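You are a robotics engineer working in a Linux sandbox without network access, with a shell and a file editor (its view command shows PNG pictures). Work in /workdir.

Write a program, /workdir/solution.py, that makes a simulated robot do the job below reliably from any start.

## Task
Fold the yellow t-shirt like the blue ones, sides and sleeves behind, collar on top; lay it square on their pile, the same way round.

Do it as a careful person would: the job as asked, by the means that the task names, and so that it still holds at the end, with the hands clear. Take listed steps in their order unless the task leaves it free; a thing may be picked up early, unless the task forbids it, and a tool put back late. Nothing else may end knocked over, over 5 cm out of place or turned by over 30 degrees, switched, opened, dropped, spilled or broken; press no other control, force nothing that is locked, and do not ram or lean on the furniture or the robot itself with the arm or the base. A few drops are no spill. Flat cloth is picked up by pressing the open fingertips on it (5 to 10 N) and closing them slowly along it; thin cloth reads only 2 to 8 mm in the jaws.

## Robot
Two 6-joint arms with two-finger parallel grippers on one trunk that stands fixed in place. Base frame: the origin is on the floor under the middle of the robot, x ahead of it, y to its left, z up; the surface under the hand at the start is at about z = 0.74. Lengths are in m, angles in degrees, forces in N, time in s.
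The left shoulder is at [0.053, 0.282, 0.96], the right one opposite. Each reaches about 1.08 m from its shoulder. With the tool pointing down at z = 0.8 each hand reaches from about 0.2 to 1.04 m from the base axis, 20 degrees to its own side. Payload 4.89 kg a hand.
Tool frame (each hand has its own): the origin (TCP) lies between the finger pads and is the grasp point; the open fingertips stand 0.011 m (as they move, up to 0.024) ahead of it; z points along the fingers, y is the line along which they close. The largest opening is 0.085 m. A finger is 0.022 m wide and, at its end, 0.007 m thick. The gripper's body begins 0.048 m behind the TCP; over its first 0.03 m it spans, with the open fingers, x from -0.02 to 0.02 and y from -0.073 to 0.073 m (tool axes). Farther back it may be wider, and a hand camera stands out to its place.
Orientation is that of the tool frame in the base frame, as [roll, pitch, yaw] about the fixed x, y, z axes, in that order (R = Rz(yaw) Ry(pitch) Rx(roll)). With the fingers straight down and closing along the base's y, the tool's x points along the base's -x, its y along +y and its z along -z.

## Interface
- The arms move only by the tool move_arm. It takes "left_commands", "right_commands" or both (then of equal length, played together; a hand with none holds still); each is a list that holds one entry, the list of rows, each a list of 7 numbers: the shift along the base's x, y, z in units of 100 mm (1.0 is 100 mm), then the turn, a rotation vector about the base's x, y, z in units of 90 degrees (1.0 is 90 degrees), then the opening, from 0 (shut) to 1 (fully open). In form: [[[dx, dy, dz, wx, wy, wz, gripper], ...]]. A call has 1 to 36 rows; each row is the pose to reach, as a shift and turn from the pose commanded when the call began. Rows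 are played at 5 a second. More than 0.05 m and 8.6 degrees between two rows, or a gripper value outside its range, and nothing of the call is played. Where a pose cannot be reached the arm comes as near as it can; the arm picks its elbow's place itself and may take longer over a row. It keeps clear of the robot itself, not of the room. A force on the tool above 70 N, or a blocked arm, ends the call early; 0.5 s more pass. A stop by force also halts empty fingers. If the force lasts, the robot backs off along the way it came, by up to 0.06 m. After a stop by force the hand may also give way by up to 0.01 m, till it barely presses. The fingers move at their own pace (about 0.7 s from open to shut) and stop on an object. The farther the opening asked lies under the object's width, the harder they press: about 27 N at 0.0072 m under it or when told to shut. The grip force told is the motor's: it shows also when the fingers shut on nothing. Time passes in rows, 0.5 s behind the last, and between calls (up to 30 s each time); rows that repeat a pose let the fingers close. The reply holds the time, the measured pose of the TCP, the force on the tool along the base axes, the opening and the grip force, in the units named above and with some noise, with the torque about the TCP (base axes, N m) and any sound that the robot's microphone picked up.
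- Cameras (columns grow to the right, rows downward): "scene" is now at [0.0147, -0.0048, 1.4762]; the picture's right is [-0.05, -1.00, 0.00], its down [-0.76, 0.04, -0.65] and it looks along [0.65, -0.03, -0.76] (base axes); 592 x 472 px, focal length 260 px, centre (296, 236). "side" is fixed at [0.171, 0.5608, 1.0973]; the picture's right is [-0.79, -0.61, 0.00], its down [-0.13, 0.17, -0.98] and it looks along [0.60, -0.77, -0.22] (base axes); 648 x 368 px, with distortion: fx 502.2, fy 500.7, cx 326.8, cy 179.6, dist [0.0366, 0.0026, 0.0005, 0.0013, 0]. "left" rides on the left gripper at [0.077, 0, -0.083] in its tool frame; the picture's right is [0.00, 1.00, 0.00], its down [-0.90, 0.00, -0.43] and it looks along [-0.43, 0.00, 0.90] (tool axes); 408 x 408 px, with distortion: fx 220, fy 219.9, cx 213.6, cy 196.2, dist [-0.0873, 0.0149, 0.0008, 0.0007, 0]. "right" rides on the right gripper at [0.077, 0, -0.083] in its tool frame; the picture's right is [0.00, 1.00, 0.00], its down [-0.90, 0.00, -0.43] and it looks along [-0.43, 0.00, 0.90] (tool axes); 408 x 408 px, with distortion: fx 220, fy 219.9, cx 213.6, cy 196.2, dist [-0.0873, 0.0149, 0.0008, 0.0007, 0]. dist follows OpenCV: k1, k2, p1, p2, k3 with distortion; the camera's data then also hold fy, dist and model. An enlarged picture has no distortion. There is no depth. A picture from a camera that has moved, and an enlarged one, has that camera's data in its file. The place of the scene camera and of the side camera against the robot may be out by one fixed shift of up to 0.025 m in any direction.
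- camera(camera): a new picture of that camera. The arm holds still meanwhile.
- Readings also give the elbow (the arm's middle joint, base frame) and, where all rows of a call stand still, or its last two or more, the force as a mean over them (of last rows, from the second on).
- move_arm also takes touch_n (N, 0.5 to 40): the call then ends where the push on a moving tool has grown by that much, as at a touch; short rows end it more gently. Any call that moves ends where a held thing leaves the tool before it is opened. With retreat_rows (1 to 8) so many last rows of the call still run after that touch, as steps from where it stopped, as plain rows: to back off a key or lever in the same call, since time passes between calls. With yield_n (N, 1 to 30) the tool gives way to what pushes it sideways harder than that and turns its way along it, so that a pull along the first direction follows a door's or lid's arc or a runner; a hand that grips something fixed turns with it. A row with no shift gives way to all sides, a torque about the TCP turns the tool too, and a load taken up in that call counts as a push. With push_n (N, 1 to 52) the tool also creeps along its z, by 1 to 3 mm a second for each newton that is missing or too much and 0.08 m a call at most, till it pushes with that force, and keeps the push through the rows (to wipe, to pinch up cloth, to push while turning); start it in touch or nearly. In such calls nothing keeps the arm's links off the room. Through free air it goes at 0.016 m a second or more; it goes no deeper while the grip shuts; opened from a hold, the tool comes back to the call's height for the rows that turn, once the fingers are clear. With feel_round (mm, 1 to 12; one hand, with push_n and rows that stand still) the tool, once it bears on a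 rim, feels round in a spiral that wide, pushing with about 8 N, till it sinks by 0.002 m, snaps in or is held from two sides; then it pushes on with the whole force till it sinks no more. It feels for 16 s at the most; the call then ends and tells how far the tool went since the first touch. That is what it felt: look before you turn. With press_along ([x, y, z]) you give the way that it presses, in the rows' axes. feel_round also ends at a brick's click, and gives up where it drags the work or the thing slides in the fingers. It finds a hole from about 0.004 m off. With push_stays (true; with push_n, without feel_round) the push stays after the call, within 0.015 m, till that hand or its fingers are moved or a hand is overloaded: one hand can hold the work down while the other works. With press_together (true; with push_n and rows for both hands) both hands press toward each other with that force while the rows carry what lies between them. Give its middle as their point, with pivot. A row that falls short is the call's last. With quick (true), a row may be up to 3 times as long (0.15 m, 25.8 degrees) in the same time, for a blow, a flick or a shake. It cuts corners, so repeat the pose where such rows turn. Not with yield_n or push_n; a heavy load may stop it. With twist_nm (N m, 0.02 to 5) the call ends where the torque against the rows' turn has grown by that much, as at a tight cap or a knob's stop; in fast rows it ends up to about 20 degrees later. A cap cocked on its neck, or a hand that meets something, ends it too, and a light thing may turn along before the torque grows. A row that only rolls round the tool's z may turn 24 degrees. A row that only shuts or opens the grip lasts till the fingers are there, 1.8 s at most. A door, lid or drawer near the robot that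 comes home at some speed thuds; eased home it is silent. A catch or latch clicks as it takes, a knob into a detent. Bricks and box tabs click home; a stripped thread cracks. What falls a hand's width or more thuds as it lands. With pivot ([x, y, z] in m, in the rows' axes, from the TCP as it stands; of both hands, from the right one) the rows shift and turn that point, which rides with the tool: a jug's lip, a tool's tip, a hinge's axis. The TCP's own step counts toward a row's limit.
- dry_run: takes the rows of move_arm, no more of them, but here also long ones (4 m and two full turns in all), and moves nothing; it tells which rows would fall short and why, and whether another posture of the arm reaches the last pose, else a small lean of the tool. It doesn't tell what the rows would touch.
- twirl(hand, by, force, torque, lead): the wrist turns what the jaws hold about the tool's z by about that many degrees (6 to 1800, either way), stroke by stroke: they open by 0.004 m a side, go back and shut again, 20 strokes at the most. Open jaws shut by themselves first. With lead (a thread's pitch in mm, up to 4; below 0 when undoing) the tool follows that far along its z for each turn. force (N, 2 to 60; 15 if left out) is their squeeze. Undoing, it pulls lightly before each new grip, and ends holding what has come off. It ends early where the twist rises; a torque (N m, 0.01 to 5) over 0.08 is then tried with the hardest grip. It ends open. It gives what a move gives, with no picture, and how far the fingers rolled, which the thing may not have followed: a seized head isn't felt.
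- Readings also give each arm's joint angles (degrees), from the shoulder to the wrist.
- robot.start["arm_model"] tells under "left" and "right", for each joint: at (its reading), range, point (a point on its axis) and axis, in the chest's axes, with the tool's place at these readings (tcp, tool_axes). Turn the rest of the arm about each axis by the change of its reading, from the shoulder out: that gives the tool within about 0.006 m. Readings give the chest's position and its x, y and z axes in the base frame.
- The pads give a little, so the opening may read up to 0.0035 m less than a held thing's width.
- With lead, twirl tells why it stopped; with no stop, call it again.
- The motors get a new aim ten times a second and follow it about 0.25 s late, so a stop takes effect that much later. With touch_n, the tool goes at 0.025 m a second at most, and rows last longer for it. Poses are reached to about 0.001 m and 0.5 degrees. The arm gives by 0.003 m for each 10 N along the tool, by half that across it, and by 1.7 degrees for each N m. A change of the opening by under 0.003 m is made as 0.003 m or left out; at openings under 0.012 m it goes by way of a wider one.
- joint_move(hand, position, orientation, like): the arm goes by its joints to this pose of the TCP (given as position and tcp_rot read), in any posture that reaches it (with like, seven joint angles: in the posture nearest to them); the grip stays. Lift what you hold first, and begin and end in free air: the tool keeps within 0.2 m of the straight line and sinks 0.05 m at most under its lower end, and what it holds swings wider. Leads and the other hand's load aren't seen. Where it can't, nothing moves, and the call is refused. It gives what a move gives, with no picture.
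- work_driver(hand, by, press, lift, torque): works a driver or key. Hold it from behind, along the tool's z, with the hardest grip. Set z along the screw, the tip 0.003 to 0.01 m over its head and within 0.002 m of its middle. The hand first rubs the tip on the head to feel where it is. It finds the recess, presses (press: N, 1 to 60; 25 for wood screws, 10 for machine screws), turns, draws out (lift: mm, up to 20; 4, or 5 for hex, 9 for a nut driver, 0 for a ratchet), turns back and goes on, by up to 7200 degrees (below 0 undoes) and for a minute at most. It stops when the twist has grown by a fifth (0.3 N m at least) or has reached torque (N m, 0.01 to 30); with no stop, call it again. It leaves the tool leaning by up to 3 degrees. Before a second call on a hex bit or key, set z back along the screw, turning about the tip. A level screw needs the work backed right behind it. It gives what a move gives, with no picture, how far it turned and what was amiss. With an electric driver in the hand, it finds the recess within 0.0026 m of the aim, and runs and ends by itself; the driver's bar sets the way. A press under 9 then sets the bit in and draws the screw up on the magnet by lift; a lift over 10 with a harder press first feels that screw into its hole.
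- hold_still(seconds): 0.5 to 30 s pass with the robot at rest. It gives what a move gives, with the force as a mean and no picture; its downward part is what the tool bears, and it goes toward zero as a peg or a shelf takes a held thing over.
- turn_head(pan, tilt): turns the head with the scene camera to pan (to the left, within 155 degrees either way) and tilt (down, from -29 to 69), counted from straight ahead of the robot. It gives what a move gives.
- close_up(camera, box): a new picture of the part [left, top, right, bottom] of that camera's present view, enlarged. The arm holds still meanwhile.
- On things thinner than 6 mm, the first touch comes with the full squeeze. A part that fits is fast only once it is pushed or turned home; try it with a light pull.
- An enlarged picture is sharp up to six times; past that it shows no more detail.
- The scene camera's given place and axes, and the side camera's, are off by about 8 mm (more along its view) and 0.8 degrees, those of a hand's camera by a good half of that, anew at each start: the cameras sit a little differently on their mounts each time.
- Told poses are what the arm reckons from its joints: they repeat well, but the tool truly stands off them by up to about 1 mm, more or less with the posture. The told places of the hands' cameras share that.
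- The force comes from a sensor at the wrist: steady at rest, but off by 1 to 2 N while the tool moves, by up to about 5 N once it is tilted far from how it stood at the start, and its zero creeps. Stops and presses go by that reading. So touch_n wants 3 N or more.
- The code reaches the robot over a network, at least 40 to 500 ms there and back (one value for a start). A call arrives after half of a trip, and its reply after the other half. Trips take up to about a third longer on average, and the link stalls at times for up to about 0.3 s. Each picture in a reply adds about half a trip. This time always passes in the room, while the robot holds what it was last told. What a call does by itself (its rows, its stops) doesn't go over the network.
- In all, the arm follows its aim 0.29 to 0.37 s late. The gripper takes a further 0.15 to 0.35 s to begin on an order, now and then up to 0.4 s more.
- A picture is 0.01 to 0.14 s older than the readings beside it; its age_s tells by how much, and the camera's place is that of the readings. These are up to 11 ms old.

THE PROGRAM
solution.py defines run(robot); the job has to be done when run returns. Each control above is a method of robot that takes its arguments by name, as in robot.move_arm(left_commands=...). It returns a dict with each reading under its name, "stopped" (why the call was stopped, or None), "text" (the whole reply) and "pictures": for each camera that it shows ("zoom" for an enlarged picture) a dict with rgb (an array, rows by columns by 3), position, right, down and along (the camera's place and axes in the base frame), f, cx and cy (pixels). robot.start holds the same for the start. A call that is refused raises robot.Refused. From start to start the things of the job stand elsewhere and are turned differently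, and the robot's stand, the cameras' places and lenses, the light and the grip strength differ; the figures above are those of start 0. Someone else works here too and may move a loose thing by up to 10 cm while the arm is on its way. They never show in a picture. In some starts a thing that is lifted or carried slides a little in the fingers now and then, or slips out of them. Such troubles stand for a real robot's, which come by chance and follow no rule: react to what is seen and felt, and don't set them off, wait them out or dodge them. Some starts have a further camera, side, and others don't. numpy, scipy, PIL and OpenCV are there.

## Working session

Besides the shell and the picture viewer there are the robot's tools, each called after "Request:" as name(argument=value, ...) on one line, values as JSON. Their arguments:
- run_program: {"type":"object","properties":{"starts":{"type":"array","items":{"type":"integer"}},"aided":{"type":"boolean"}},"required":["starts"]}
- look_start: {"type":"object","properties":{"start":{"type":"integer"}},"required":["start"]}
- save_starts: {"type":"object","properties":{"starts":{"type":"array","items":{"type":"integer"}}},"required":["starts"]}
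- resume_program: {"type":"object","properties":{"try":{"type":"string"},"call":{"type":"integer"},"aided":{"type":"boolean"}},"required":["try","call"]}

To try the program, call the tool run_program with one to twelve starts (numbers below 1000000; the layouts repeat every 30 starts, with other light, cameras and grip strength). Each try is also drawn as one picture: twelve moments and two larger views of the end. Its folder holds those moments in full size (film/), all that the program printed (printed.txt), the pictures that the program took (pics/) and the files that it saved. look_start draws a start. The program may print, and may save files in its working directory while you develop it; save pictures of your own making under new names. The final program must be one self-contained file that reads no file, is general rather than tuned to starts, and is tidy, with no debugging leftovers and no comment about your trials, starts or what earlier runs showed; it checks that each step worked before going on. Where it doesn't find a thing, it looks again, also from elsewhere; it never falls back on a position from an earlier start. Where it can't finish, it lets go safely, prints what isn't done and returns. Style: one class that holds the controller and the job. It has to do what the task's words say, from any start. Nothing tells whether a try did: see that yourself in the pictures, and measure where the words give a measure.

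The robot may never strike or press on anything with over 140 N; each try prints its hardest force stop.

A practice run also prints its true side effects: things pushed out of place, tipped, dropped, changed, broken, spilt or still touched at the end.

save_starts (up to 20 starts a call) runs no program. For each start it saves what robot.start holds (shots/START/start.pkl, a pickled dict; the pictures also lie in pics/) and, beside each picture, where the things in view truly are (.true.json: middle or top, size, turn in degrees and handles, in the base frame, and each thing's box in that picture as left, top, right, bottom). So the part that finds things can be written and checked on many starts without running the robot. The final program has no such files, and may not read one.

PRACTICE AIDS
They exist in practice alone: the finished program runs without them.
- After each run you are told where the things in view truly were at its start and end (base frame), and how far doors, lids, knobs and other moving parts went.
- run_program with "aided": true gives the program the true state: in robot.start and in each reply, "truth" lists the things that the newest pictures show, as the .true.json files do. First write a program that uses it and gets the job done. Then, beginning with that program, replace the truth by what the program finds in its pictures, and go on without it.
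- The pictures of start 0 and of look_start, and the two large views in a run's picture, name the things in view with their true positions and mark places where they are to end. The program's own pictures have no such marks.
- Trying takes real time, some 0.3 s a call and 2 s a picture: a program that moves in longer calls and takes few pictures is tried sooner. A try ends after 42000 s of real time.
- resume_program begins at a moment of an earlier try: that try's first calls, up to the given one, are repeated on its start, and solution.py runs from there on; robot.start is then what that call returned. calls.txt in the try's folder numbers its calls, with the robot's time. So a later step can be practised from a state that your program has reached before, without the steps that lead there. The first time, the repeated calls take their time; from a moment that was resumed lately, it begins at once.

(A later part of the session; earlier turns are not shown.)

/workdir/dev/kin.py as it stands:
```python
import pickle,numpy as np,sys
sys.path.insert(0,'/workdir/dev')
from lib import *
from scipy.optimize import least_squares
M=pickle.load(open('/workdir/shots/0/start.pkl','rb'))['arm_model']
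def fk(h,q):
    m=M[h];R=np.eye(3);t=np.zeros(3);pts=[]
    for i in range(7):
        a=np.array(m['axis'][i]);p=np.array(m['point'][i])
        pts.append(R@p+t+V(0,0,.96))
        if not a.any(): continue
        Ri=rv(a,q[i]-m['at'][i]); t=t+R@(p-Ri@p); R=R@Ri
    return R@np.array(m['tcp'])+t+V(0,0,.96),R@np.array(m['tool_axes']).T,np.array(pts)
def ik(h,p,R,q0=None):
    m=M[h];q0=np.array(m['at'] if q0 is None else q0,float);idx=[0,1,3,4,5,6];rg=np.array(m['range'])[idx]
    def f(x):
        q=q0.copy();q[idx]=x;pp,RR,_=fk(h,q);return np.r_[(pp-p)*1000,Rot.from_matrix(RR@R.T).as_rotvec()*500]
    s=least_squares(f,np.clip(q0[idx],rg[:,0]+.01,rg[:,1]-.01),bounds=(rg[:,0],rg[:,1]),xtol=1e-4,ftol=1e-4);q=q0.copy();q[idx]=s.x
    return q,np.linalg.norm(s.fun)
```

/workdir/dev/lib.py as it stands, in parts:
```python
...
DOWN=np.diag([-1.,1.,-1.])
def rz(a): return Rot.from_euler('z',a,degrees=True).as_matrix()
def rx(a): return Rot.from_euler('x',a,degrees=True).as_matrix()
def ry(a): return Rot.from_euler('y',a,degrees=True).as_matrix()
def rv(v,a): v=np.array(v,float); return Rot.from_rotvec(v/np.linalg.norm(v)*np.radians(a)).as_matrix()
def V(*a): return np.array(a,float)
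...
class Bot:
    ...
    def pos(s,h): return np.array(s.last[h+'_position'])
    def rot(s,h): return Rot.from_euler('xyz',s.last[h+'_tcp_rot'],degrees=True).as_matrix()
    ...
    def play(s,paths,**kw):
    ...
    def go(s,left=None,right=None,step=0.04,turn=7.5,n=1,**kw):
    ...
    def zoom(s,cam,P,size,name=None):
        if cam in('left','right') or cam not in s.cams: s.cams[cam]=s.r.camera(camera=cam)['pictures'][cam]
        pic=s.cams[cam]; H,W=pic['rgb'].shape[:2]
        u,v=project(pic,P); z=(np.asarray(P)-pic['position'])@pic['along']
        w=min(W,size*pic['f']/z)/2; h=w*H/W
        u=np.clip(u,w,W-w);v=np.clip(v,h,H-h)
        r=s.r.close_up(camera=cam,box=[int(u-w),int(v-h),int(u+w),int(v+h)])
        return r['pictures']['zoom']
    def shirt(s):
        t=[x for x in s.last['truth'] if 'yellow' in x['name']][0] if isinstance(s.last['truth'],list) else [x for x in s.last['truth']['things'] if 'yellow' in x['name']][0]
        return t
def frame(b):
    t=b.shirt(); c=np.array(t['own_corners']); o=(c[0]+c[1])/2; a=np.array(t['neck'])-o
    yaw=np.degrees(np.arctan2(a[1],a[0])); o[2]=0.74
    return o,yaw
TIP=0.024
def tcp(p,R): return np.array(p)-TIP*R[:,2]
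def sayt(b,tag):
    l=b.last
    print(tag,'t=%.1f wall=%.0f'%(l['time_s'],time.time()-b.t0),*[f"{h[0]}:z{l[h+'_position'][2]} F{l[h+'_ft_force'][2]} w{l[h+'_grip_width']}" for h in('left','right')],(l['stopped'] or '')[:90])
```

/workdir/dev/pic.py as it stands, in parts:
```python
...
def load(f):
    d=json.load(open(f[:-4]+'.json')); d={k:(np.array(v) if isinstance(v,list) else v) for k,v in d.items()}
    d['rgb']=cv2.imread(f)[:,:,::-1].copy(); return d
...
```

View /workdir/dev/m.png

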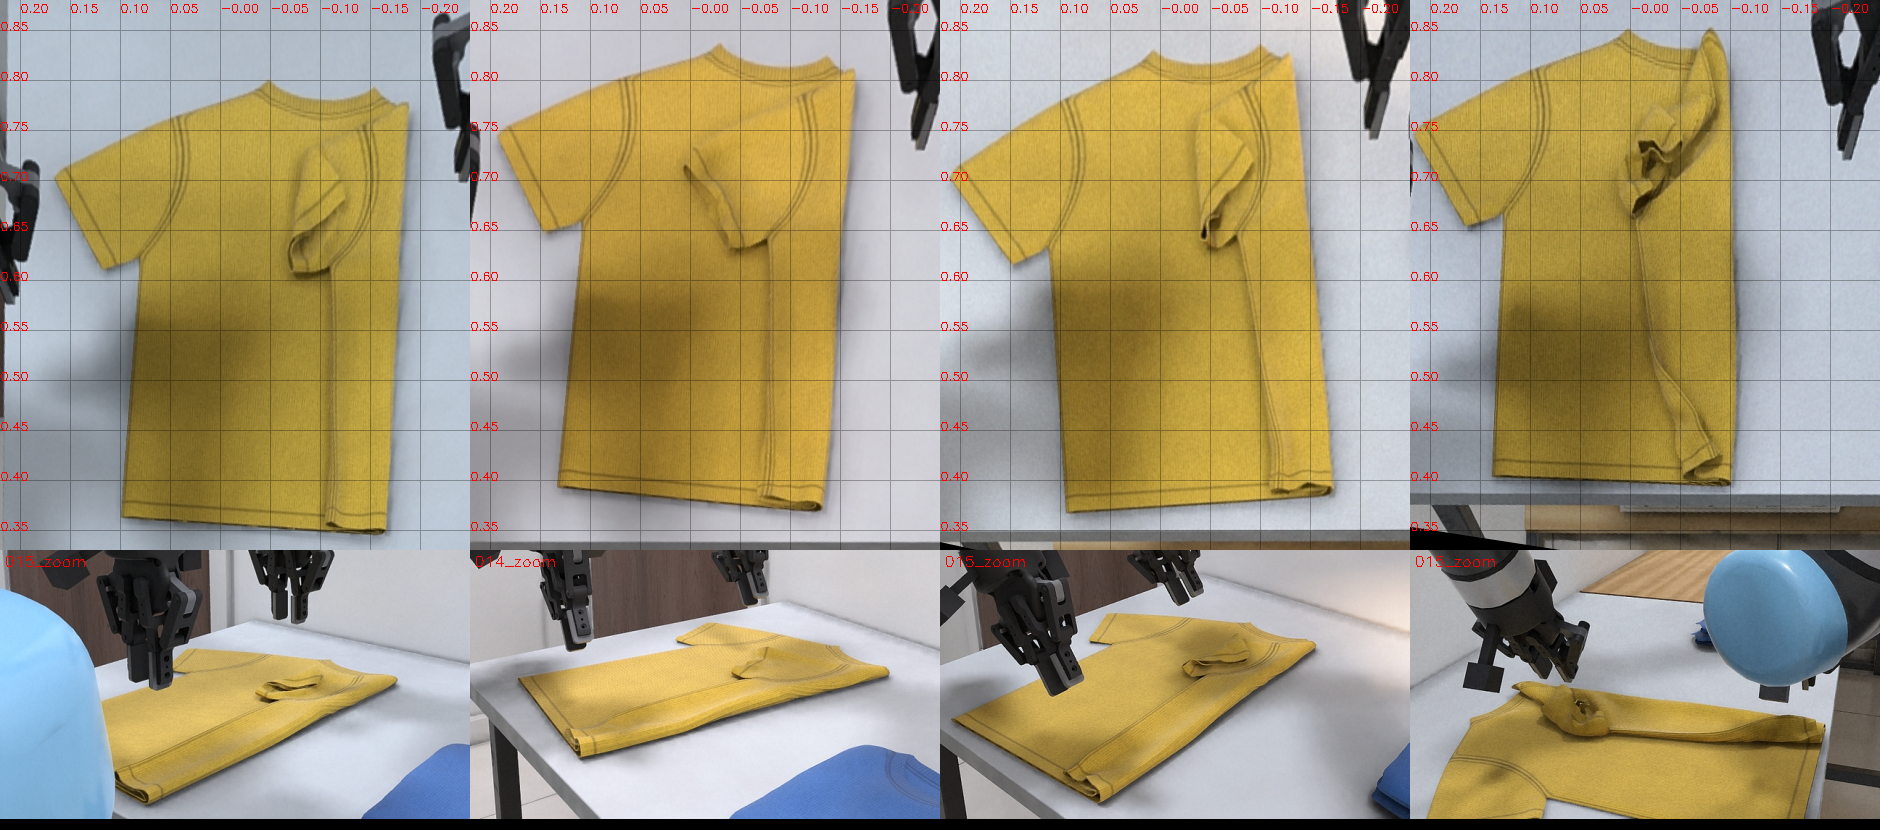

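```bash
cd /workdir; cat > dev/kin_inline.py <<'E'
from scipy.optimize import least_squares
class Kin:
    def __init__(s,M): s.M=M
    def fk(s,h,q):
        m=s.M[h];R=np.eye(3);t=np.zeros(3)
        for i in (0,1,3,4,5,6):
            a=np.array(m['axis'][i]);p=np.array(m['point'][i])
            Ri=rv(a,q[i]-m['at'][i]); t=t+R@(p-Ri@p); R=R@Ri
        return R@np.array(m['tcp'])+t+V(0,0,.96),R@np.array(m['tool_axes']).T
    def slack(s,h,p,R):
        m=s.M[h];P=np.array(m['point'])+V(0,0,.96);tcp0=np.array(m['tcp'])+V(0,0,.96)
        w=p-R[:,2]*(P[5][2]-tcp0[2]); d=w[:2]-P[0][:2]
        a2=np.array(m['axis'][1]); off=(P[5]-P[0])@a2
        r=np.linalg.norm(d); az=np.arctan2(d[1],d[0])-np.arcsin(off/r)
        e=V(np.cos(az),np.sin(az),0); n=V(-e[1],e[0],0)
        k=np.cross(R[:,2],n); k/=np.linalg.norm(k)
        q=w-k*0.1-P[0]; q=V(q@e,q[2],0)
        return 0.817-np.linalg.norm(q)
E
cat > dev/e3.py <<'E'
UP=V(0,0,1)
def edge_pose(E,n,inset,w,lean,cam):
    """tip middle and orientation for a scoop at edge point E with outward normal n; cam: preferred camera side"""
    x=np.cross(UP,n); x=x if x@cam>0 else -x
    R=np.column_stack([x,np.cross(-UP,x),-UP])
    R=rv(np.cross(UP,n),lean)@R
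    return E+n*(w/2-inset),R
def scoop(b,G,w,z=0.004,force=7,lean2=None):
    """G: hand->(tip, R, n)"""
    g=w/0.085
    b.go(**{h:(tcp(p+UP*0.07,R),R,g) for h,(p,R,n) in G.items()},step=0.048,turn=8.4); sayt(b,'above')
    b.go(**{h:(tcp(p+UP*z,R),R) for h,(p,R,n) in G.items()},n=3)
    b.go(**{h:(None,) for h in G},n=2,push_n=force); sayt(b,'push')
    ws=list(np.arange(w-0.006,0.011,-0.006))+[0,0]
    b.play({h:[(b.pos(h)-n*(w-max(x,0.004))/2,R,x/0.085) for x in ws] for h,(p,R,n) in G.items()},push_n=force); sayt(b,'closed')
def arc(P0,R0,n,A,m,N,tilt,hk,zend,extra=0.004):
    """flap pinched at tip P0 (edge normal n) over the line through A; m points from the line to the flap"""
    ax=np.cross(m,UP); e=np.cross(n,UP); r=(P0-A)@m; out=[]
    for i in range(1,N+1):
        t=i/N; th=np.pi*t
        phi=(180*t-tilt*max(0,(t-0.3)/0.7))
        R=rv(ax,180*t)@rv(e,-phi)@R0
        out.append((tcp(P0+m*(r*(np.cos(th)-1)+extra*t)+UP*(hk*r*np.sin(th)+zend*t),R),R,0))
    return out
def tip(b,h): return b.pos(h)+TIP*b.rot(h)[:,2]
def let_go(b,hs,g=0.3):
    paths={}
    for h in hs:
        p,R=b.pos(h),b.rot(h)
        paths[h]=[(p,R,g),(p,R,g)]+[(p-R[:,2]*d+UP*d/2,R,g) for d in (0.015,0.04,0.07)]
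    b.play(paths); sayt(b,'free')
def side_plan(K,o,yaw,sd,cuff):
    F=rz(yaw); W=lambda u,v,z=0:o+F@V(u,sd*v,z)
    m=F@V(0,sd,0); nc=F@V(-0.49,sd*0.872,0); A=W(0,0.096); best=None
    own,other=('right','left') if sd<0 else ('left','right')
    for tilt,far,near in((35,own,other),(35,other,own),(25,own,other),(15,own,other)):
        G={near:(*edge_pose(W(0.03,0.1665),m,0.025,0.04,3,V(-1,0,0)),m),far:(*edge_pose(W(0.247+cuff*0.093,0.203+cuff*0.052),nc,0.025,0.04,3,V(-1,0,0)),nc)}
        s=min(K.slack(h,p,R) for h,(P,R0,n) in G.items() for p,R,_ in [(tcp(P,R0),R0,0),(tcp(P+UP*0.07,R0),R0,0)]+arc(P-n*0.018,R0,n,A,m,14,tilt,0.8,0.012))
        if best is None or s>best[0]: best=(s,G,tilt,far)
        if s>0.015: break
    print('slack %.3f'%best[0],best[2:])
    return best[1],best[2],A,m
def side_fold(b,K,o,yaw,sd,cuff):
    G,tilt,A,m=side_plan(K,o,yaw,sd,cuff)
    scoop(b,G,0.04)
    b.play({h:arc(tip(b,h),R,n,A,m,14,tilt,0.8,0.012 if sd<0 else 0.015) for h,(p,R,n) in G.items()}); sayt(b,'over')
    let_go(b,G)
def park(b,y):
    b.go(left=(V(0.52,y+0.27,0.92),DOWN),right=(V(0.52,y-0.27,0.92),DOWN),step=0.048,turn=8.4)
def run(robot):
    b=Bot(robot); K=Kin(robot.start['arm_model']); o,yaw=frame(b); c=tuple(b.shirt()['centre'][:2])
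    VAR={(0.69,-0.027):('s',0.025,0.05,6,45),(0.648,-0.063):('s',0.035,0.06,6,45),(0.656,-0.053):('s',0.045,0.07,6,45),
         (0.696,0.1):('s',0.035,0.06,15,45),(0.709,-0.081):('s',0.025,0.05,15,30),(0.719,0.094):('s',0.035,0.06,6,30),
         (0.705,0.068):('s',0.05,0.035,0,20),(0.655,-0.044):('l',0.015,0.06,0,45),(0.605,-0.05):('s',0.035,0.06,25,55),
         (0.637,-0.103):('s',0.025,0.05,6,55),(0.612,-0.054):('s',0.045,0.07,15,55),(0.64,-0.037):('l',0.02,0.04,0,30)}
    var=VAR[c]; cuff=(0.5,0.75)[list(VAR).index(c)%2]; print(var,cuff)
    side_fold(b,K,o,yaw,-1,cuff)
    park(b,o[1]); b.zoom('scene',o+V(0.22,0,0),0.7)
    t=b.shirt(); cs=np.array(t['own_corners']); F=rz(yaw); c0=cs[np.argmax(cs[:2,1])]
    a=np.array(t['neck'])-c0; yaw=np.degrees(np.arctan2(a[1],a[0])+np.arctan2(0.1665,0.4345)); o=c0-rz(yaw)@V(0,0.1665,0);o[2]=0.74
    side_fold(b,K,o,yaw,1,cuff)
    park(b,o[1]); b.zoom('scene',o+V(0.22,0,0),0.7)
    o,yaw=frame(b); F=rz(yaw); u,v=F[:,0],F[:,1]; print(b.shirt())
    G={h:(*edge_pose(o+v*s*0.066,-u,0.025,0.04,4,v*s),-u) for h,s in(('left',1),('right',-1))}
    scoop(b,G,0.04,z=0.008)
    for drag in np.arange(0,0.3,0.01):
        A=o+u*(0.212-drag)
        P={h:arc(tip(b,h)-u*drag,R,n,A,-u,18,30,0.7,0.02) for h,(p,R,n) in G.items()}
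        if min(K.slack(h,p,R) for h in P for p,R,_ in P[h])>0.02: break
    print('drag',drag); k=int(np.ceil(drag/0.03))
    P={h:[(b.pos(h)-u*drag*i/k+UP*0.015*min(i,2)/2,G[h][1],0) for i in range(1,k+1)]+P[h] for h in P}
    b.play(P); sayt(b,'halved'); b.zoom('side',A+u*0.1,0.5)
    let_go(b,G)
    park(b,o[1]); b.zoom('scene',A+u*0.1,0.5); b.zoom('side',A+u*0.1,0.5)
    t=b.shirt(); print(t); cs=np.array(t['corners']); nr=cs[np.argsort(cs@u)[:2]]; neck=np.array(t['neck'])
    E=nr.mean(0); E[2]=0.74; a=neck-E; a[2]=0; L=np.linalg.norm(a); u=a/L; v=np.cross(UP,u); print('L',L)
    kind,inset,w,lean,tilt=var
    if kind=='s':
        p,R=edge_pose(E,-u,inset,w,lean,v); scoop(b,{'right':(p,R,-u)},w,z=0.012+w/2*np.sin(np.radians(lean)))
    else:
        R=np.column_stack([-u,v,-UP]); scoop(b,{'right':(E+u*inset,R,0*u)},w,z=0.016)
    b.zoom('side',E+u*0.05,0.3)
    P0=tip(b,'right'); L=0.215
    Rv=edge_pose(E,-u,inset,w,0,v)[1] if kind=='s' else R
    b.play({'right':[(tcp(P0+u*L*0.9*(1-np.cos(i/12*np.pi/2))**0.7+UP*0.27*i/12,Rv),rv(np.cross(UP,-u),lean*(1-i/12))@Rv,0) for i in range(1,13)]}); sayt(b,'lifted')
    b.zoom('side',tip(b,'right')-UP*0.12,0.6); b.zoom('scene',tip(b,'right')-UP*0.12,0.45)
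    b.r.camera(camera='scene'); b.last=b.r.camera(camera='scene') if 0 else b.last
    T=robot.start['truth']; T=T if isinstance(T,list) else T['things']
    pile=max([x for x in T if 'blue' in x['name']],key=lambda x:x['centre'][2])
    pu=rz(pile['yaw']+90)[:,0]; N0=np.array(pile['centre'])-pu*0.1145; N0[2]=0.782
    turn=np.degrees(np.arctan2(np.cross(u,pu)[2],u@pu))
    turn=turn+180 if kind=='s' else turn+180
    S=N0+pu*0.28+UP*(L-0.005); P1=tip(b,'right'); n=16
    if kind=='l': turn=turn-360 if turn>180 else turn; turn=min(turn,175)
    path=[(tcp(P1+(S-P1)*i/n,Rv),rz(turn*i/n)@Rv,0) for i in range(1,n+1)]
    path=[(tcp(P1+(S-P1)*i/24,Rv),rz(turn*i/24)@Rv,0) for i in range(1,25)]
    b.play({'right':path}); sayt(b,'carried')
    b.zoom('side',tip(b,'right')-UP*0.12,0.6); b.zoom('scene',tip(b,'right')-UP*0.12,0.45)
    R1=rz(turn)@Rv; path=[]
    pts=[N0+pu*0.25+UP*(L-0.02),N0+pu*0.22+UP*(L-0.03)]
    pts+=[pts[1]+(N0+pu*0.015+UP*0.014-pts[1])*i/14 for i in range(1,15)]
    for i,p in enumerate(pts):
        R=rv(np.cross(pu,UP),tilt*max(0,i-3)/12)@R1; path.append((tcp(p,R),R,0))
    b.play({'right':path[:9]}); sayt(b,'laying'); b.zoom('side',N0+pu*0.11+UP*0.04,0.45)
    b.play({'right':path[9:]}); sayt(b,'laid'); b.zoom('side',N0+pu*0.11,0.4)
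    p,R=b.pos('right'),b.rot('right')
    b.play({'right':[(p,R,0.3),(p,R,0.3)]+[(p-pu*d+UP*d*0.5,R,0.3) for d in(0.015,0.035,0.06)]+[(p-pu*0.06+UP*d,R,0.3) for d in(0.06,0.1,0.14)]}); sayt(b,'free')
    b.go(right=(N0+pu*0.22+UP*0.25,DOWN,1),step=0.048,turn=8.4)
    b.zoom('side',N0+pu*0.11,0.4); b.zoom('scene',N0+pu*0.11,0.4); b.r.camera(camera='right')
    print(b.shirt())
E
cat dev/lib.py dev/kin_inline.py dev/e3.py > solution.py
cat > dev/t3.py <<'E'
import sys,pickle,json;sys.path.insert(0,'/workdir');sys.path.insert(0,'/workdir/dev')
from solution import *
import kin
class B: pass
for s in range(30):
    d=pickle.load(open(f'shots/{s}/start.pkl','rb'));K=Kin(d['arm_model'])
    t=[x for x in json.load(open(f'shots/{s}/pics/000_scene.true.json'))['things'] if 'yellow' in x['name']][0]
    b=B();b.shirt=lambda:t;o,yaw=frame(b)
    print(s,o.round(2),end=' ')
    for sd in(-1,1): G,tilt,A,m=side_plan(K,o,yaw,sd,0.75)
for p,R in((V(.85,0,.77),DOWN),(V(.9,0,.77),DOWN),(V(.75,0.05,.77),rx(-35)@DOWN),(V(.7,0.0,.77),ry(30)@DOWN)):
    print(K.slack('right',p,R),kin.ik('right',p,R),K.slack('left',p,R),kin.ik('left',p,R)[1])
for h,(P,R0,n) in G.items():
    print(h,R0[:,2].round(2),n.round(2),(R0[:,1]*np.sign(R0[:,1]@n)).round(2));a=arc(P,R0,n,A,m,14,tilt,.8,.012)
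    print([R[:,2].round(2) for p,R,_ in a[6::7]],max(np.linalg.norm(a[i][0]-a[i-1][0]) for i in range(1,14)),max(np.degrees(Rot.from_matrix(a[i][1]@a[i-1][1].T).magnitude()) for i in range(1,14)))
E
python3 dev/t3.py | paste - - 
```

```text
0 [ 0.46 -0.03  0.74] slack 0.077 (35, 'right')	slack 0.038 (35, 'left')
1 [ 0.42 -0.06  0.74] slack 0.128 (35, 'right')	slack 0.047 (35, 'left')
2 [ 0.42 -0.06  0.74] slack 0.122 (35, 'right')	slack 0.043 (35, 'left')
3 [0.47 0.07 0.74] slack 0.005 (15, 'right')	slack 0.104 (35, 'left')
4 [ 0.48 -0.08  0.74] slack 0.095 (35, 'right')	slack 0.005 (15, 'left')
5 [0.49 0.11 0.74] slack -0.011 (35, 'left')	slack 0.076 (35, 'left')
6 [0.49 0.09 0.74] slack -0.015 (15, 'right')	slack 0.093 (35, 'left')
7 [0.47 0.07 0.74] slack 0.016 (15, 'right')	slack 0.090 (35, 'left')
8 [ 0.42 -0.05  0.74] slack 0.115 (35, 'right')	slack 0.052 (35, 'left')
9 [ 0.37 -0.03  0.74] slack 0.149 (35, 'right')	slack 0.090 (35, 'left')
10 [ 0.41 -0.13  0.74] slack 0.095 (35, 'right')	slack 0.067 (35, 'right')
11 [0.44 0.1  0.74] slack 0.023 (35, 'left')	slack 0.114 (35, 'left')
12 [ 0.41 -0.01  0.74] slack 0.099 (35, 'right')	slack 0.086 (35, 'left')
13 [ 0.48 -0.12  0.74] slack 0.071 (35, 'right')	slack 0.001 (35, 'right')
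14 [0.42 0.   0.74] slack 0.087 (35, 'right')	slack 0.086 (35, 'left')
15 [ 0.42 -0.01  0.74] slack 0.097 (35, 'right')	slack 0.080 (35, 'left')
16 [ 0.46 -0.01  0.74] slack 0.061 (35, 'right')	slack 0.051 (35, 'left')
17 [ 0.38 -0.03  0.74] slack 0.144 (35, 'right')	slack 0.085 (35, 'left')
18 [0.45 0.05 0.74] slack 0.032 (35, 'right')	slack 0.099 (35, 'left')
19 [ 0.37 -0.08  0.74] slack 0.157 (35, 'right')	slack 0.068 (35, 'left')
20 [ 0.45 -0.09  0.74] slack 0.118 (35, 'right')	slack 0.011 (35, 'right')
21 [ 0.46 -0.05  0.74] slack 0.090 (35, 'right')	slack 0.027 (35, 'left')
22 [ 0.41 -0.03  0.74] slack 0.119 (35, 'right')	slack 0.070 (35, 'left')
23 [ 0.46 -0.11  0.74] slack 0.092 (35, 'right')	slack 0.008 (35, 'right')
24 [ 0.43 -0.05  0.74] slack 0.114 (35, 'right')	slack 0.041 (35, 'left')
25 [ 0.42 -0.04  0.74] slack 0.120 (35, 'right')	slack 0.056 (35, 'left')
26 [0.43 0.   0.74] slack 0.076 (35, 'right')	slack 0.080 (35, 'left')
27 [0.46 0.08 0.74] slack 0.013 (15, 'right')	slack 0.108 (35, 'left')
28 [ 0.44 -0.07  0.74] slack 0.125 (35, 'right')	slack 0.017 (25, 'left')
29 [ 0.41 -0.03  0.74] slack 0.114 (35, 'right')	slack 0.077 (35, 'left')
0.030670080078045947 (array([ 19.38251761,  71.10207346,   0.        ,  31.53701119,	       102.62928975,  90.00240575,  19.38679071]), np.float64(1.582431002469881e-05)) 0.03065575129945941 1.9407608998477335e-05
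-0.014161705027055715 (array([18.23614482, 85.5278347 ,  0.        ,  2.00000215, 88.15255311,	       89.91143537, 18.2409544 ]), np.float64(12.646231352572034)) -0.014175305869479682 12.652506120534163
-0.0011295437104420492 (array([ 33.03819367,  85.97651797,   0.        ,   2.00000387,	        67.13535922, 118.74422345,  38.42100489]), np.float64(1.0426404717563516)) 0.20129612901112293 3.684871257189572e-10
0.04316241211474481 (array([20.02550337, 67.0760678 ,  0.        , 37.46329043, 76.05237319,	       80.14322219, 17.52221444]), np.float64(1.0191037267498426e-06)) 0.04310314669471993 5.216332930604383e-07
right [ 0.   -0.05 -1.  ] [-0.04  1.    0.  ] [-0.04  1.   -0.05]	[array([-0.  ,  0.12, -0.99]), array([-0.02,  0.53, -0.85])] 0.015909654384414076 3.57142857142861
left [ 0.03 -0.04 -1.  ] [-0.52  0.85  0.  ] [-0.52  0.85 -0.05]	[array([ 0.48,  0.14, -0.87]), array([ 0.24,  0.47, -0.85])] 0.032245218244335835 6.578904014680028
```

```bash
cd /workdir; sed -i "s/    if kind=='l': turn=turn-360 if turn>180 else turn; turn=min(turn,175)/    if kind=='l': turn=max(turn-360,-178)/" dev/e3.py; sed -i "/b.r.camera(camera='scene'); b.last=/d" dev/e3.py; cat dev/lib.py dev/kin_inline.py dev/e3.py > solution.py; python3 -c "import solution"
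```

```text
(no output)
```

Request:
run_program(starts=[0,1,2,3,4,5,7,8,9,10,17,22], aided=true)

```text
start 0: the program ran to its end; ended at 78 s after 46 calls; force stops 0; side effects: none; picture: runs/007_start0/film.png
truly, at the start (base frame, m): yellow t-shirt middle [0.69, -0.027, 0.742], its own corners (two of the hem, then the upper outer ends) [[0.462, -0.197, 0.742], [0.456, 0.135, 0.742], [0.8, 0.227, 0.743], [0.809, -0.277, 0.743]], the middle of its top edge [0.893, -0.023, 0.742], 100% lying open; folded blue t-shirt middle [0.623, -0.402, 0.771], turned -90.0 degrees; folded blue t-shirt middle [0.633, -0.399, 0.75], turned -93.0 degrees
truly, at the end (base frame, m): yellow t-shirt middle [0.654, -0.399, 0.797], its own corners (two of the hem, then the upper outer ends) [[0.718, -0.287, 0.756], [0.702, -0.456, 0.783], [0.76, -0.455, 0.783], [0.764, -0.36, 0.753]], the middle of its top edge [0.745, -0.415, 0.789], 29% lying open; folded blue t-shirt middle [0.623, -0.402, 0.771], turned -90.0 degrees; folded blue t-shirt middle [0.633, -0.399, 0.75], turned -93.0 degrees
F8.1 w0.0037 
over t=11.1 wall=412 l:z0.7962 F-0.2 w0.0022 r:z0.8227 F-1.5 w0.0037 
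free t=12.9 wall=461 l:z0.8423 F-0.2 w0.0252 r:z0.8483 F-1.5 w0.0255 
slack 0.062 (35, 'left')
above t=18.4 wall=476 l:z0.8336 F0.7 w0.0403 r:z0.8342 F-0.4 w0.0385 
push t=21.0 wall=523 l:z0.764 F2.6 w0.0403 r:z0.7639 F2.7 w0.0389 
closed t=22.9 wall=627 l:z0.7662 F6.8 w0.0059 r:z0.7662 F6.1 w0.0022 
over t=24.6 wall=714 l:z0.8353 F-0.6 w0.0044 r:z0.8034 F-0.3 w0.0022 
free t=26.8 wall=775 l:z0.9345 F-1.2 w0.0255 r:z0.9077 F0.2 w0.0252 
{'name': 'yellow t-shirt', 'centre': [0.688, -0.025, 0.743], 'corners': [[0.455, 0.124, 0.751], [0.464, -0.192, 0.742], [0.804, -0.272, 0.742], [0.792, 0.226, 0.741]], 'top_z': 0.759, 'own_corners': [[0.464, -0.192, 0.742], [0.455, 0.124, 0.751], [0.792, 0.226, 0.741], [0.804, -0.272, 0.742]], 'lies_open': 1.0, 'neck': [0.89, -0.02, 0.742]}
above t=32.5 wall=791 l:z0.8334 F0.3 w0.0389 r:z0.8346 F0.3 w0.0403 
push t=34.9 wall=810 l:z0.7679 F0.6 w0.0389 r:z0.7671 F-0.2 w0.0403 
closed t=37.4 wall=886 l:z0.7657 F4.8 w0.0056 r:z0.7661 F9.1 w0.0019 
drag 0.1
halved t=43.2 wall=1137 l:z0.7812 F0.1 w0.0037 r:z0.78 F1.7 w0.0015 
free t=45.8 wall=1273 l:z0.8389 F0.6 w0.0255 r:z0.8608 F1.4 w0.0255 
{'name': 'yellow t-shirt', 'centre': [0.678, -0.012, 0.745], 'corners': [[0.597, 0.188, 0.744], [0.586, -0.182, 0.742], [0.727, -0.254, 0.742], [0.689, 0.241, 0.742]], 'top_z': 0.777, 'own_corners': [[0.72, -0.101, 0.765], [0.71, 0.063, 0.76], [0.689, 0.241, 0.742], [0.727, -0.254, 0.742]], 'lies_open': 0.59, 'neck': [0.799, 0.002, 0.742]}
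L 0.2075024096245633
above t=52.9 wall=1302 l:z0.9207 F0.3 w0.0255 r:z0.8337 F-0.6 w0.0507 
push t=55.3 wall=1310 l:z0.9207 F0.4 w0.0255 r:z0.7734 F0.3 w0.0507 
closed t=58.2 wall=1490 l:z0.9208 F0.1 w0.0255 r:z0.7681 F5.7 w0.0059 
lifted t=61.6 wall=1653 l:z0.9207 F-0.2 w0.0255 r:z1.0359 F-1.1 w0.0052 
carried t=67.3 wall=1855 l:z0.9207 F0.0 w0.0255 r:z1.0162 F-0.7 w0.0033 
laying t=70.0 wall=1945 l:z0.9207 F0.5 w0.0255 r:z0.9042 F-1.3 w0.0033 
laid t=72.2 wall=2040 l:z0.9207 F1.0 w0.0255 r:z0.8138 F-2.4 w0.0033 
free t=74.2 wall=2097 l:z0.9207 F0.8 w0.0255 r:z0.8225 F-2.4 w0.0252 
{'name': 'yellow t-shirt', 'centre': [0.654, -0.399, 0.797], 'corners': [[0.518, -0.385, 0.797], [0.612, -0.51, 0.805], [0.76, -0.455, 0.783], [0.74, -0.284, 0.781]], 'top_z': 0.836, 'own_corners': [[0.718, -0.287, 0.756], [0.702, -0.456, 0.783], [0.76, -0.455, 0.783], [0.764, -0.36, 0.753]], 'lies_open': 0.29, 'neck': [0.745, -0.415, 0.789]}

start 1: the program ran to its end; ended at 75 s after 46 calls; force stops 0; side effects: none; picture: runs/007_start1/film.png
truly, at the start (base frame, m): yellow t-shirt middle [0.648, -0.063, 0.742], its own corners (two of the hem, then the upper outer ends) [[0.411, -0.221, 0.742], [0.423, 0.111, 0.742], [0.771, 0.185, 0.743], [0.754, -0.319, 0.743]], the middle of its top edge [0.851, -0.07, 0.742], 100% lying open; folded blue t-shirt middle [0.599, -0.444, 0.771], turned -83.0 degrees; folded blue t-shirt middle [0.61, -0.435, 0.75], turned -86.0 degrees
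truly, at the end (base frame, m): yellow t-shirt middle [0.641, -0.458, 0.797], its own corners (two of the hem, then the upper outer ends) [[0.646, -0.452, 0.801], [0.632, -0.534, 0.762], [0.67, -0.449, 0.788], [0.759, -0.386, 0.767]], the middle of its top edge [0.737, -0.469, 0.797], 29% lying open; folded blue t-shirt middle [0.599, -0.444, 0.771], turned -83.0 degrees; folded blue t-shirt middle [0.61, -0.435, 0.75], turned -86.0 degrees
truly, parts that move: door lever turns from 0 (shut) to 40 (open) degrees: -0 at the start, -0 to -0 on the way, -0 at the end
028 
over t=8.8 wall=384 l:z0.802 F-0.6 w0.0025 r:z0.8527 F-1.6 w0.0025 
free t=10.6 wall=441 l:z0.8236 F-0.8 w0.0251 r:z0.8577 F-2.1 w0.0257 
slack 0.046 (35, 'left')
above t=16.8 wall=459 l:z0.8332 F0.0 w0.0412 r:z0.8337 F-0.5 w0.0384 
push t=19.3 wall=501 l:z0.7638 F2.2 w0.0415 r:z0.7635 F1.7 w0.0387 
closed t=21.2 wall=610 l:z0.7662 F6.2 w0.0037 r:z0.7656 F7.9 w0.0025 
over t=23.4 wall=726 l:z0.8646 F0.5 w0.0031 r:z0.8083 F0.0 w0.0025 
free t=25.7 wall=782 l:z0.9611 F-0.2 w0.0251 r:z0.9125 F-0.1 w0.0257 
{'name': 'yellow t-shirt', 'centre': [0.645, -0.072, 0.744], 'corners': [[0.419, 0.064, 0.744], [0.414, -0.217, 0.742], [0.795, -0.241, 0.751], [0.823, 0.069, 0.751]], 'top_z': 0.767, 'own_corners': [[0.414, -0.217, 0.742], [0.426, 0.027, 0.757], [0.752, -0.021, 0.754], [0.742, -0.189, 0.748]], 'lies_open': 0.85, 'neck': [0.846, -0.07, 0.742]}
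above t=32.0 wall=798 l:z0.8341 F-0.6 w0.0403 r:z0.8333 F0.4 w0.0409 
push t=34.4 wall=823 l:z0.7674 F-0.2 w0.0403 r:z0.7682 F-0.3 w0.0409 
closed t=36.4 wall=876 l:z0.7659 F8.2 w0.0019 r:z0.7661 F4.4 w0.0025 
drag 0.09
halved t=41.3 wall=1058 l:z0.7799 F-0.6 w0.0019 r:z0.7815 F1.1 w0.0025 
free t=43.9 wall=1150 l:z0.8563 F-1.3 w0.026 r:z0.8798 F-0.1 w0.0251 
{'name': 'yellow t-shirt', 'centre': [0.634, -0.073, 0.749], 'corners': [[0.532, 0.06, 0.755], [0.557, -0.229, 0.753], [0.73, -0.236, 0.745], [0.749, 0.065, 0.751]], 'top_z': 0.8, 'own_corners': [[0.707, -0.13, 0.748], [0.611, -0.025, 0.75], [0.679, -0.026, 0.752], [0.67, -0.191, 0.748]], 'lies_open': 0.51, 'neck': [0.773, -0.074, 0.742]}
L 0.2287411200462217
above t=50.3 wall=1170 l:z0.9201 F-1.0 w0.026 r:z0.8342 F-0.1 w0.0605 
push t=52.8 wall=1229 l:z0.9201 F-0.9 w0.026 r:z0.7737 F-0.5 w0.0605 
closed t=55.5 wall=1423 l:z0.9202 F-1.1 w0.026 r:z0.7678 F4.7 w0.0037 
lifted t=58.7 wall=1587 l:z0.9201 F-0.6 w0.026 r:z1.0345 F-1.1 w0.0031 
carried t=64.5 wall=1774 l:z0.9201 F-0.9 w0.026 r:z1.0167 F-1.0 w0.0031 
laying t=67.2 wall=1847 l:z0.9201 F-0.9 w0.026 r:z0.9043 F-0.7 w0.0031 
laid t=69.4 wall=1919 l:z0.9201 F-0.6 w0.026 r:z0.8159 F-2.0 w0.0031 
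free t=71.2 wall=1966 l:z0.9201 F-0.5 w0.026 r:z0.815 F-2.0 w0.026 
{'name': 'yellow t-shirt', 'centre': [0.641, -0.458, 0.797], 'corners': [[0.507, -0.433, 0.802], [0.562, -0.543, 0.796], [0.762, -0.488, 0.797], [0.701, -0.354, 0.788]], 'top_z': 0.846, 'own_corners': [[0.646, -0.452, 0.801], [0.632, -0.534, 0.762], [0.67, -0.449, 0.788], [0.759, -0.386, 0.767]], 'lies_open': 0.29, 'neck': [0.737, -0.469, 0.797]}

start 2: the program ran to its end; ended at 75 s after 46 calls; force stops 0; side effects: none; picture: runs/007_start2/film.png
truly, at the start (base frame, m): yellow t-shirt middle [0.656, -0.053, 0.742], its own corners (two of the hem, then the upper outer ends) [[0.43, -0.227, 0.742], [0.419, 0.106, 0.742], [0.762, 0.203, 0.743], [0.779, -0.301, 0.743]], the middle of its top edge [0.859, -0.046, 0.742], 100% lying open; folded blue t-shirt middle [0.518, -0.435, 0.771], turned -90.0 degrees; folded blue t-shirt middle [0.528, -0.432, 0.75], turned -92.0 degrees
truly, at the end (base frame, m): yellow t-shirt middle [0.551, -0.429, 0.804], its own corners (two of the hem, then the upper outer ends) [[0.563, -0.411, 0.783], [0.556, -0.462, 0.786], [0.636, -0.516, 0.742], [0.618, -0.325, 0.741]], the middle of its top edge [0.575, -0.438, 0.786], 23% lying open; folded blue t-shirt middle [0.518, -0.435, 0.771], turned -90.0 degrees; folded blue t-shirt middle [0.528, -0.432, 0.75], turned -92.0 degrees
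truly, parts that move: door lever turns from 0 (shut) to 40 (open) degrees: -0 at the start, -0 to -0 on the way, -0 at the end
:z0.7654 F7.9 w0.0032 
over t=8.4 wall=364 l:z0.7949 F0.1 w0.0022 r:z0.8193 F-0.6 w0.0032 
free t=10.3 wall=426 l:z0.8555 F-0.9 w0.0252 r:z0.8418 F-0.9 w0.0252 
slack 0.066 (35, 'left')
above t=16.0 wall=444 l:z0.8336 F0.3 w0.04 r:z0.8347 F0.1 w0.0396 
push t=18.4 wall=484 l:z0.7639 F3.5 w0.0403 r:z0.7634 F2.3 w0.0396 
closed t=20.3 wall=595 l:z0.7659 F7.4 w0.0036 r:z0.7655 F6.6 w0.0025 
over t=22.1 wall=696 l:z0.8385 F0.4 w0.0036 r:z0.8031 F0.0 w0.0025 
free t=24.2 wall=758 l:z0.9371 F0.5 w0.0256 r:z0.907 F-0.7 w0.0256 
{'name': 'yellow t-shirt', 'centre': [0.652, -0.053, 0.743], 'corners': [[0.418, 0.098, 0.75], [0.43, -0.213, 0.742], [0.771, -0.299, 0.743], [0.752, 0.198, 0.741]], 'top_z': 0.761, 'own_corners': [[0.434, -0.215, 0.753], [0.418, 0.098, 0.75], [0.752, 0.198, 0.741], [0.771, -0.299, 0.743]], 'lies_open': 1.0, 'neck': [0.854, -0.046, 0.742]}
above t=30.6 wall=779 l:z0.8339 F0.3 w0.0407 r:z0.8341 F0.1 w0.0396 
push t=33.0 wall=796 l:z0.7679 F0.1 w0.0407 r:z0.768 F0.1 w0.0396 
closed t=35.5 wall=870 l:z0.7663 F7.8 w0.0014 r:z0.7653 F4.3 w0.0036 
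drag 0.08
halved t=40.5 wall=1080 l:z0.7809 F1.0 w0.0014 r:z0.7811 F0.9 w0.0032 
free t=42.9 wall=1180 l:z0.8377 F-0.1 w0.0256 r:z0.8784 F1.1 w0.0252 
{'name': 'yellow t-shirt', 'centre': [0.664, -0.057, 0.746], 'corners': [[0.594, 0.147, 0.744], [0.604, -0.26, 0.745], [0.696, -0.303, 0.743], [0.687, 0.192, 0.741]], 'top_z': 0.772, 'own_corners': [[0.714, -0.132, 0.762], [0.695, -0.006, 0.758], [0.687, 0.192, 0.741], [0.696, -0.303, 0.743]], 'lies_open': 0.58, 'neck': [0.783, -0.053, 0.742]}
L 0.18403328503289837
above t=49.7 wall=1205 l:z0.9199 F0.0 w0.0256 r:z0.8337 F0.1 w0.0698 
push t=52.1 wall=1272 l:z0.92 F0.1 w0.0256 r:z0.775 F0.6 w0.0698 
closed t=55.6 wall=1546 l:z0.92 F0.1 w0.0256 r:z0.7687 F6.7 w0.0068 
lifted t=59.1 wall=1731 l:z0.92 F-0.2 w0.0256 r:z1.0359 F-0.2 w0.0065 
carried t=64.9 wall=1926 l:z0.92 F-0.2 w0.0256 r:z1.0159 F0.1 w0.0043 
laying t=67.7 wall=2045 l:z0.92 F-0.1 w0.0256 r:z0.9041 F0.0 w0.004 
laid t=69.4 wall=2115 l:z0.9201 F-0.1 w0.0256 r:z0.8577 F-0.7 w0.004 
free t=71.3 wall=2168 l:z0.9201 F-0.1 w0.0256 r:z0.8577 F-0.8 w0.0252 
{'name': 'yellow t-shirt', 'centre': [0.551, -0.429, 0.804], 'corners': [[0.457, -0.408, 0.821], [0.491, -0.507, 0.804], [0.649, -0.527, 0.753], [0.632, -0.31, 0.746]], 'top_z': 0.851, 'own_corners': [[0.563, -0.411, 0.783], [0.556, -0.462, 0.786], [0.636, -0.516, 0.742], [0.618, -0.325, 0.741]], 'lies_open': 0.23, 'neck': [0.575, -0.438, 0.786]}

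start 3: the program ran to its end; ended at 84 s after 46 calls; force stops 0; side effects: none; picture: runs/007_start3/film.png
truly, at the start (base frame, m): yellow t-shirt middle [0.696, 0.1, 0.742], its own corners (two of the hem, then the upper outer ends) [[0.485, -0.092, 0.742], [0.447, 0.239, 0.742], [0.782, 0.363, 0.743], [0.839, -0.138, 0.743]], the middle of its top edge [0.898, 0.123, 0.742], 100% lying open; folded blue t-shirt middle [0.591, -0.302, 0.771], turned -90.0 degrees; folded blue t-shirt middle [0.601, -0.299, 0.75], turned -93.0 degrees
truly, at the end (base frame, m): yellow t-shirt middle [0.611, -0.304, 0.802], its own corners (two of the hem, then the upper outer ends) [[0.683, -0.217, 0.761], [0.594, -0.378, 0.783], [0.718, -0.303, 0.801], [0.723, -0.281, 0.797]], the middle of its top edge [0.649, -0.308, 0.785], 27% lying open; folded blue t-shirt middle [0.591, -0.302, 0.771], turned -90.0 degrees; folded blue t-shirt middle [0.601, -0.299, 0.75], turned -93.0 degrees
 F7.3 w0.0026 
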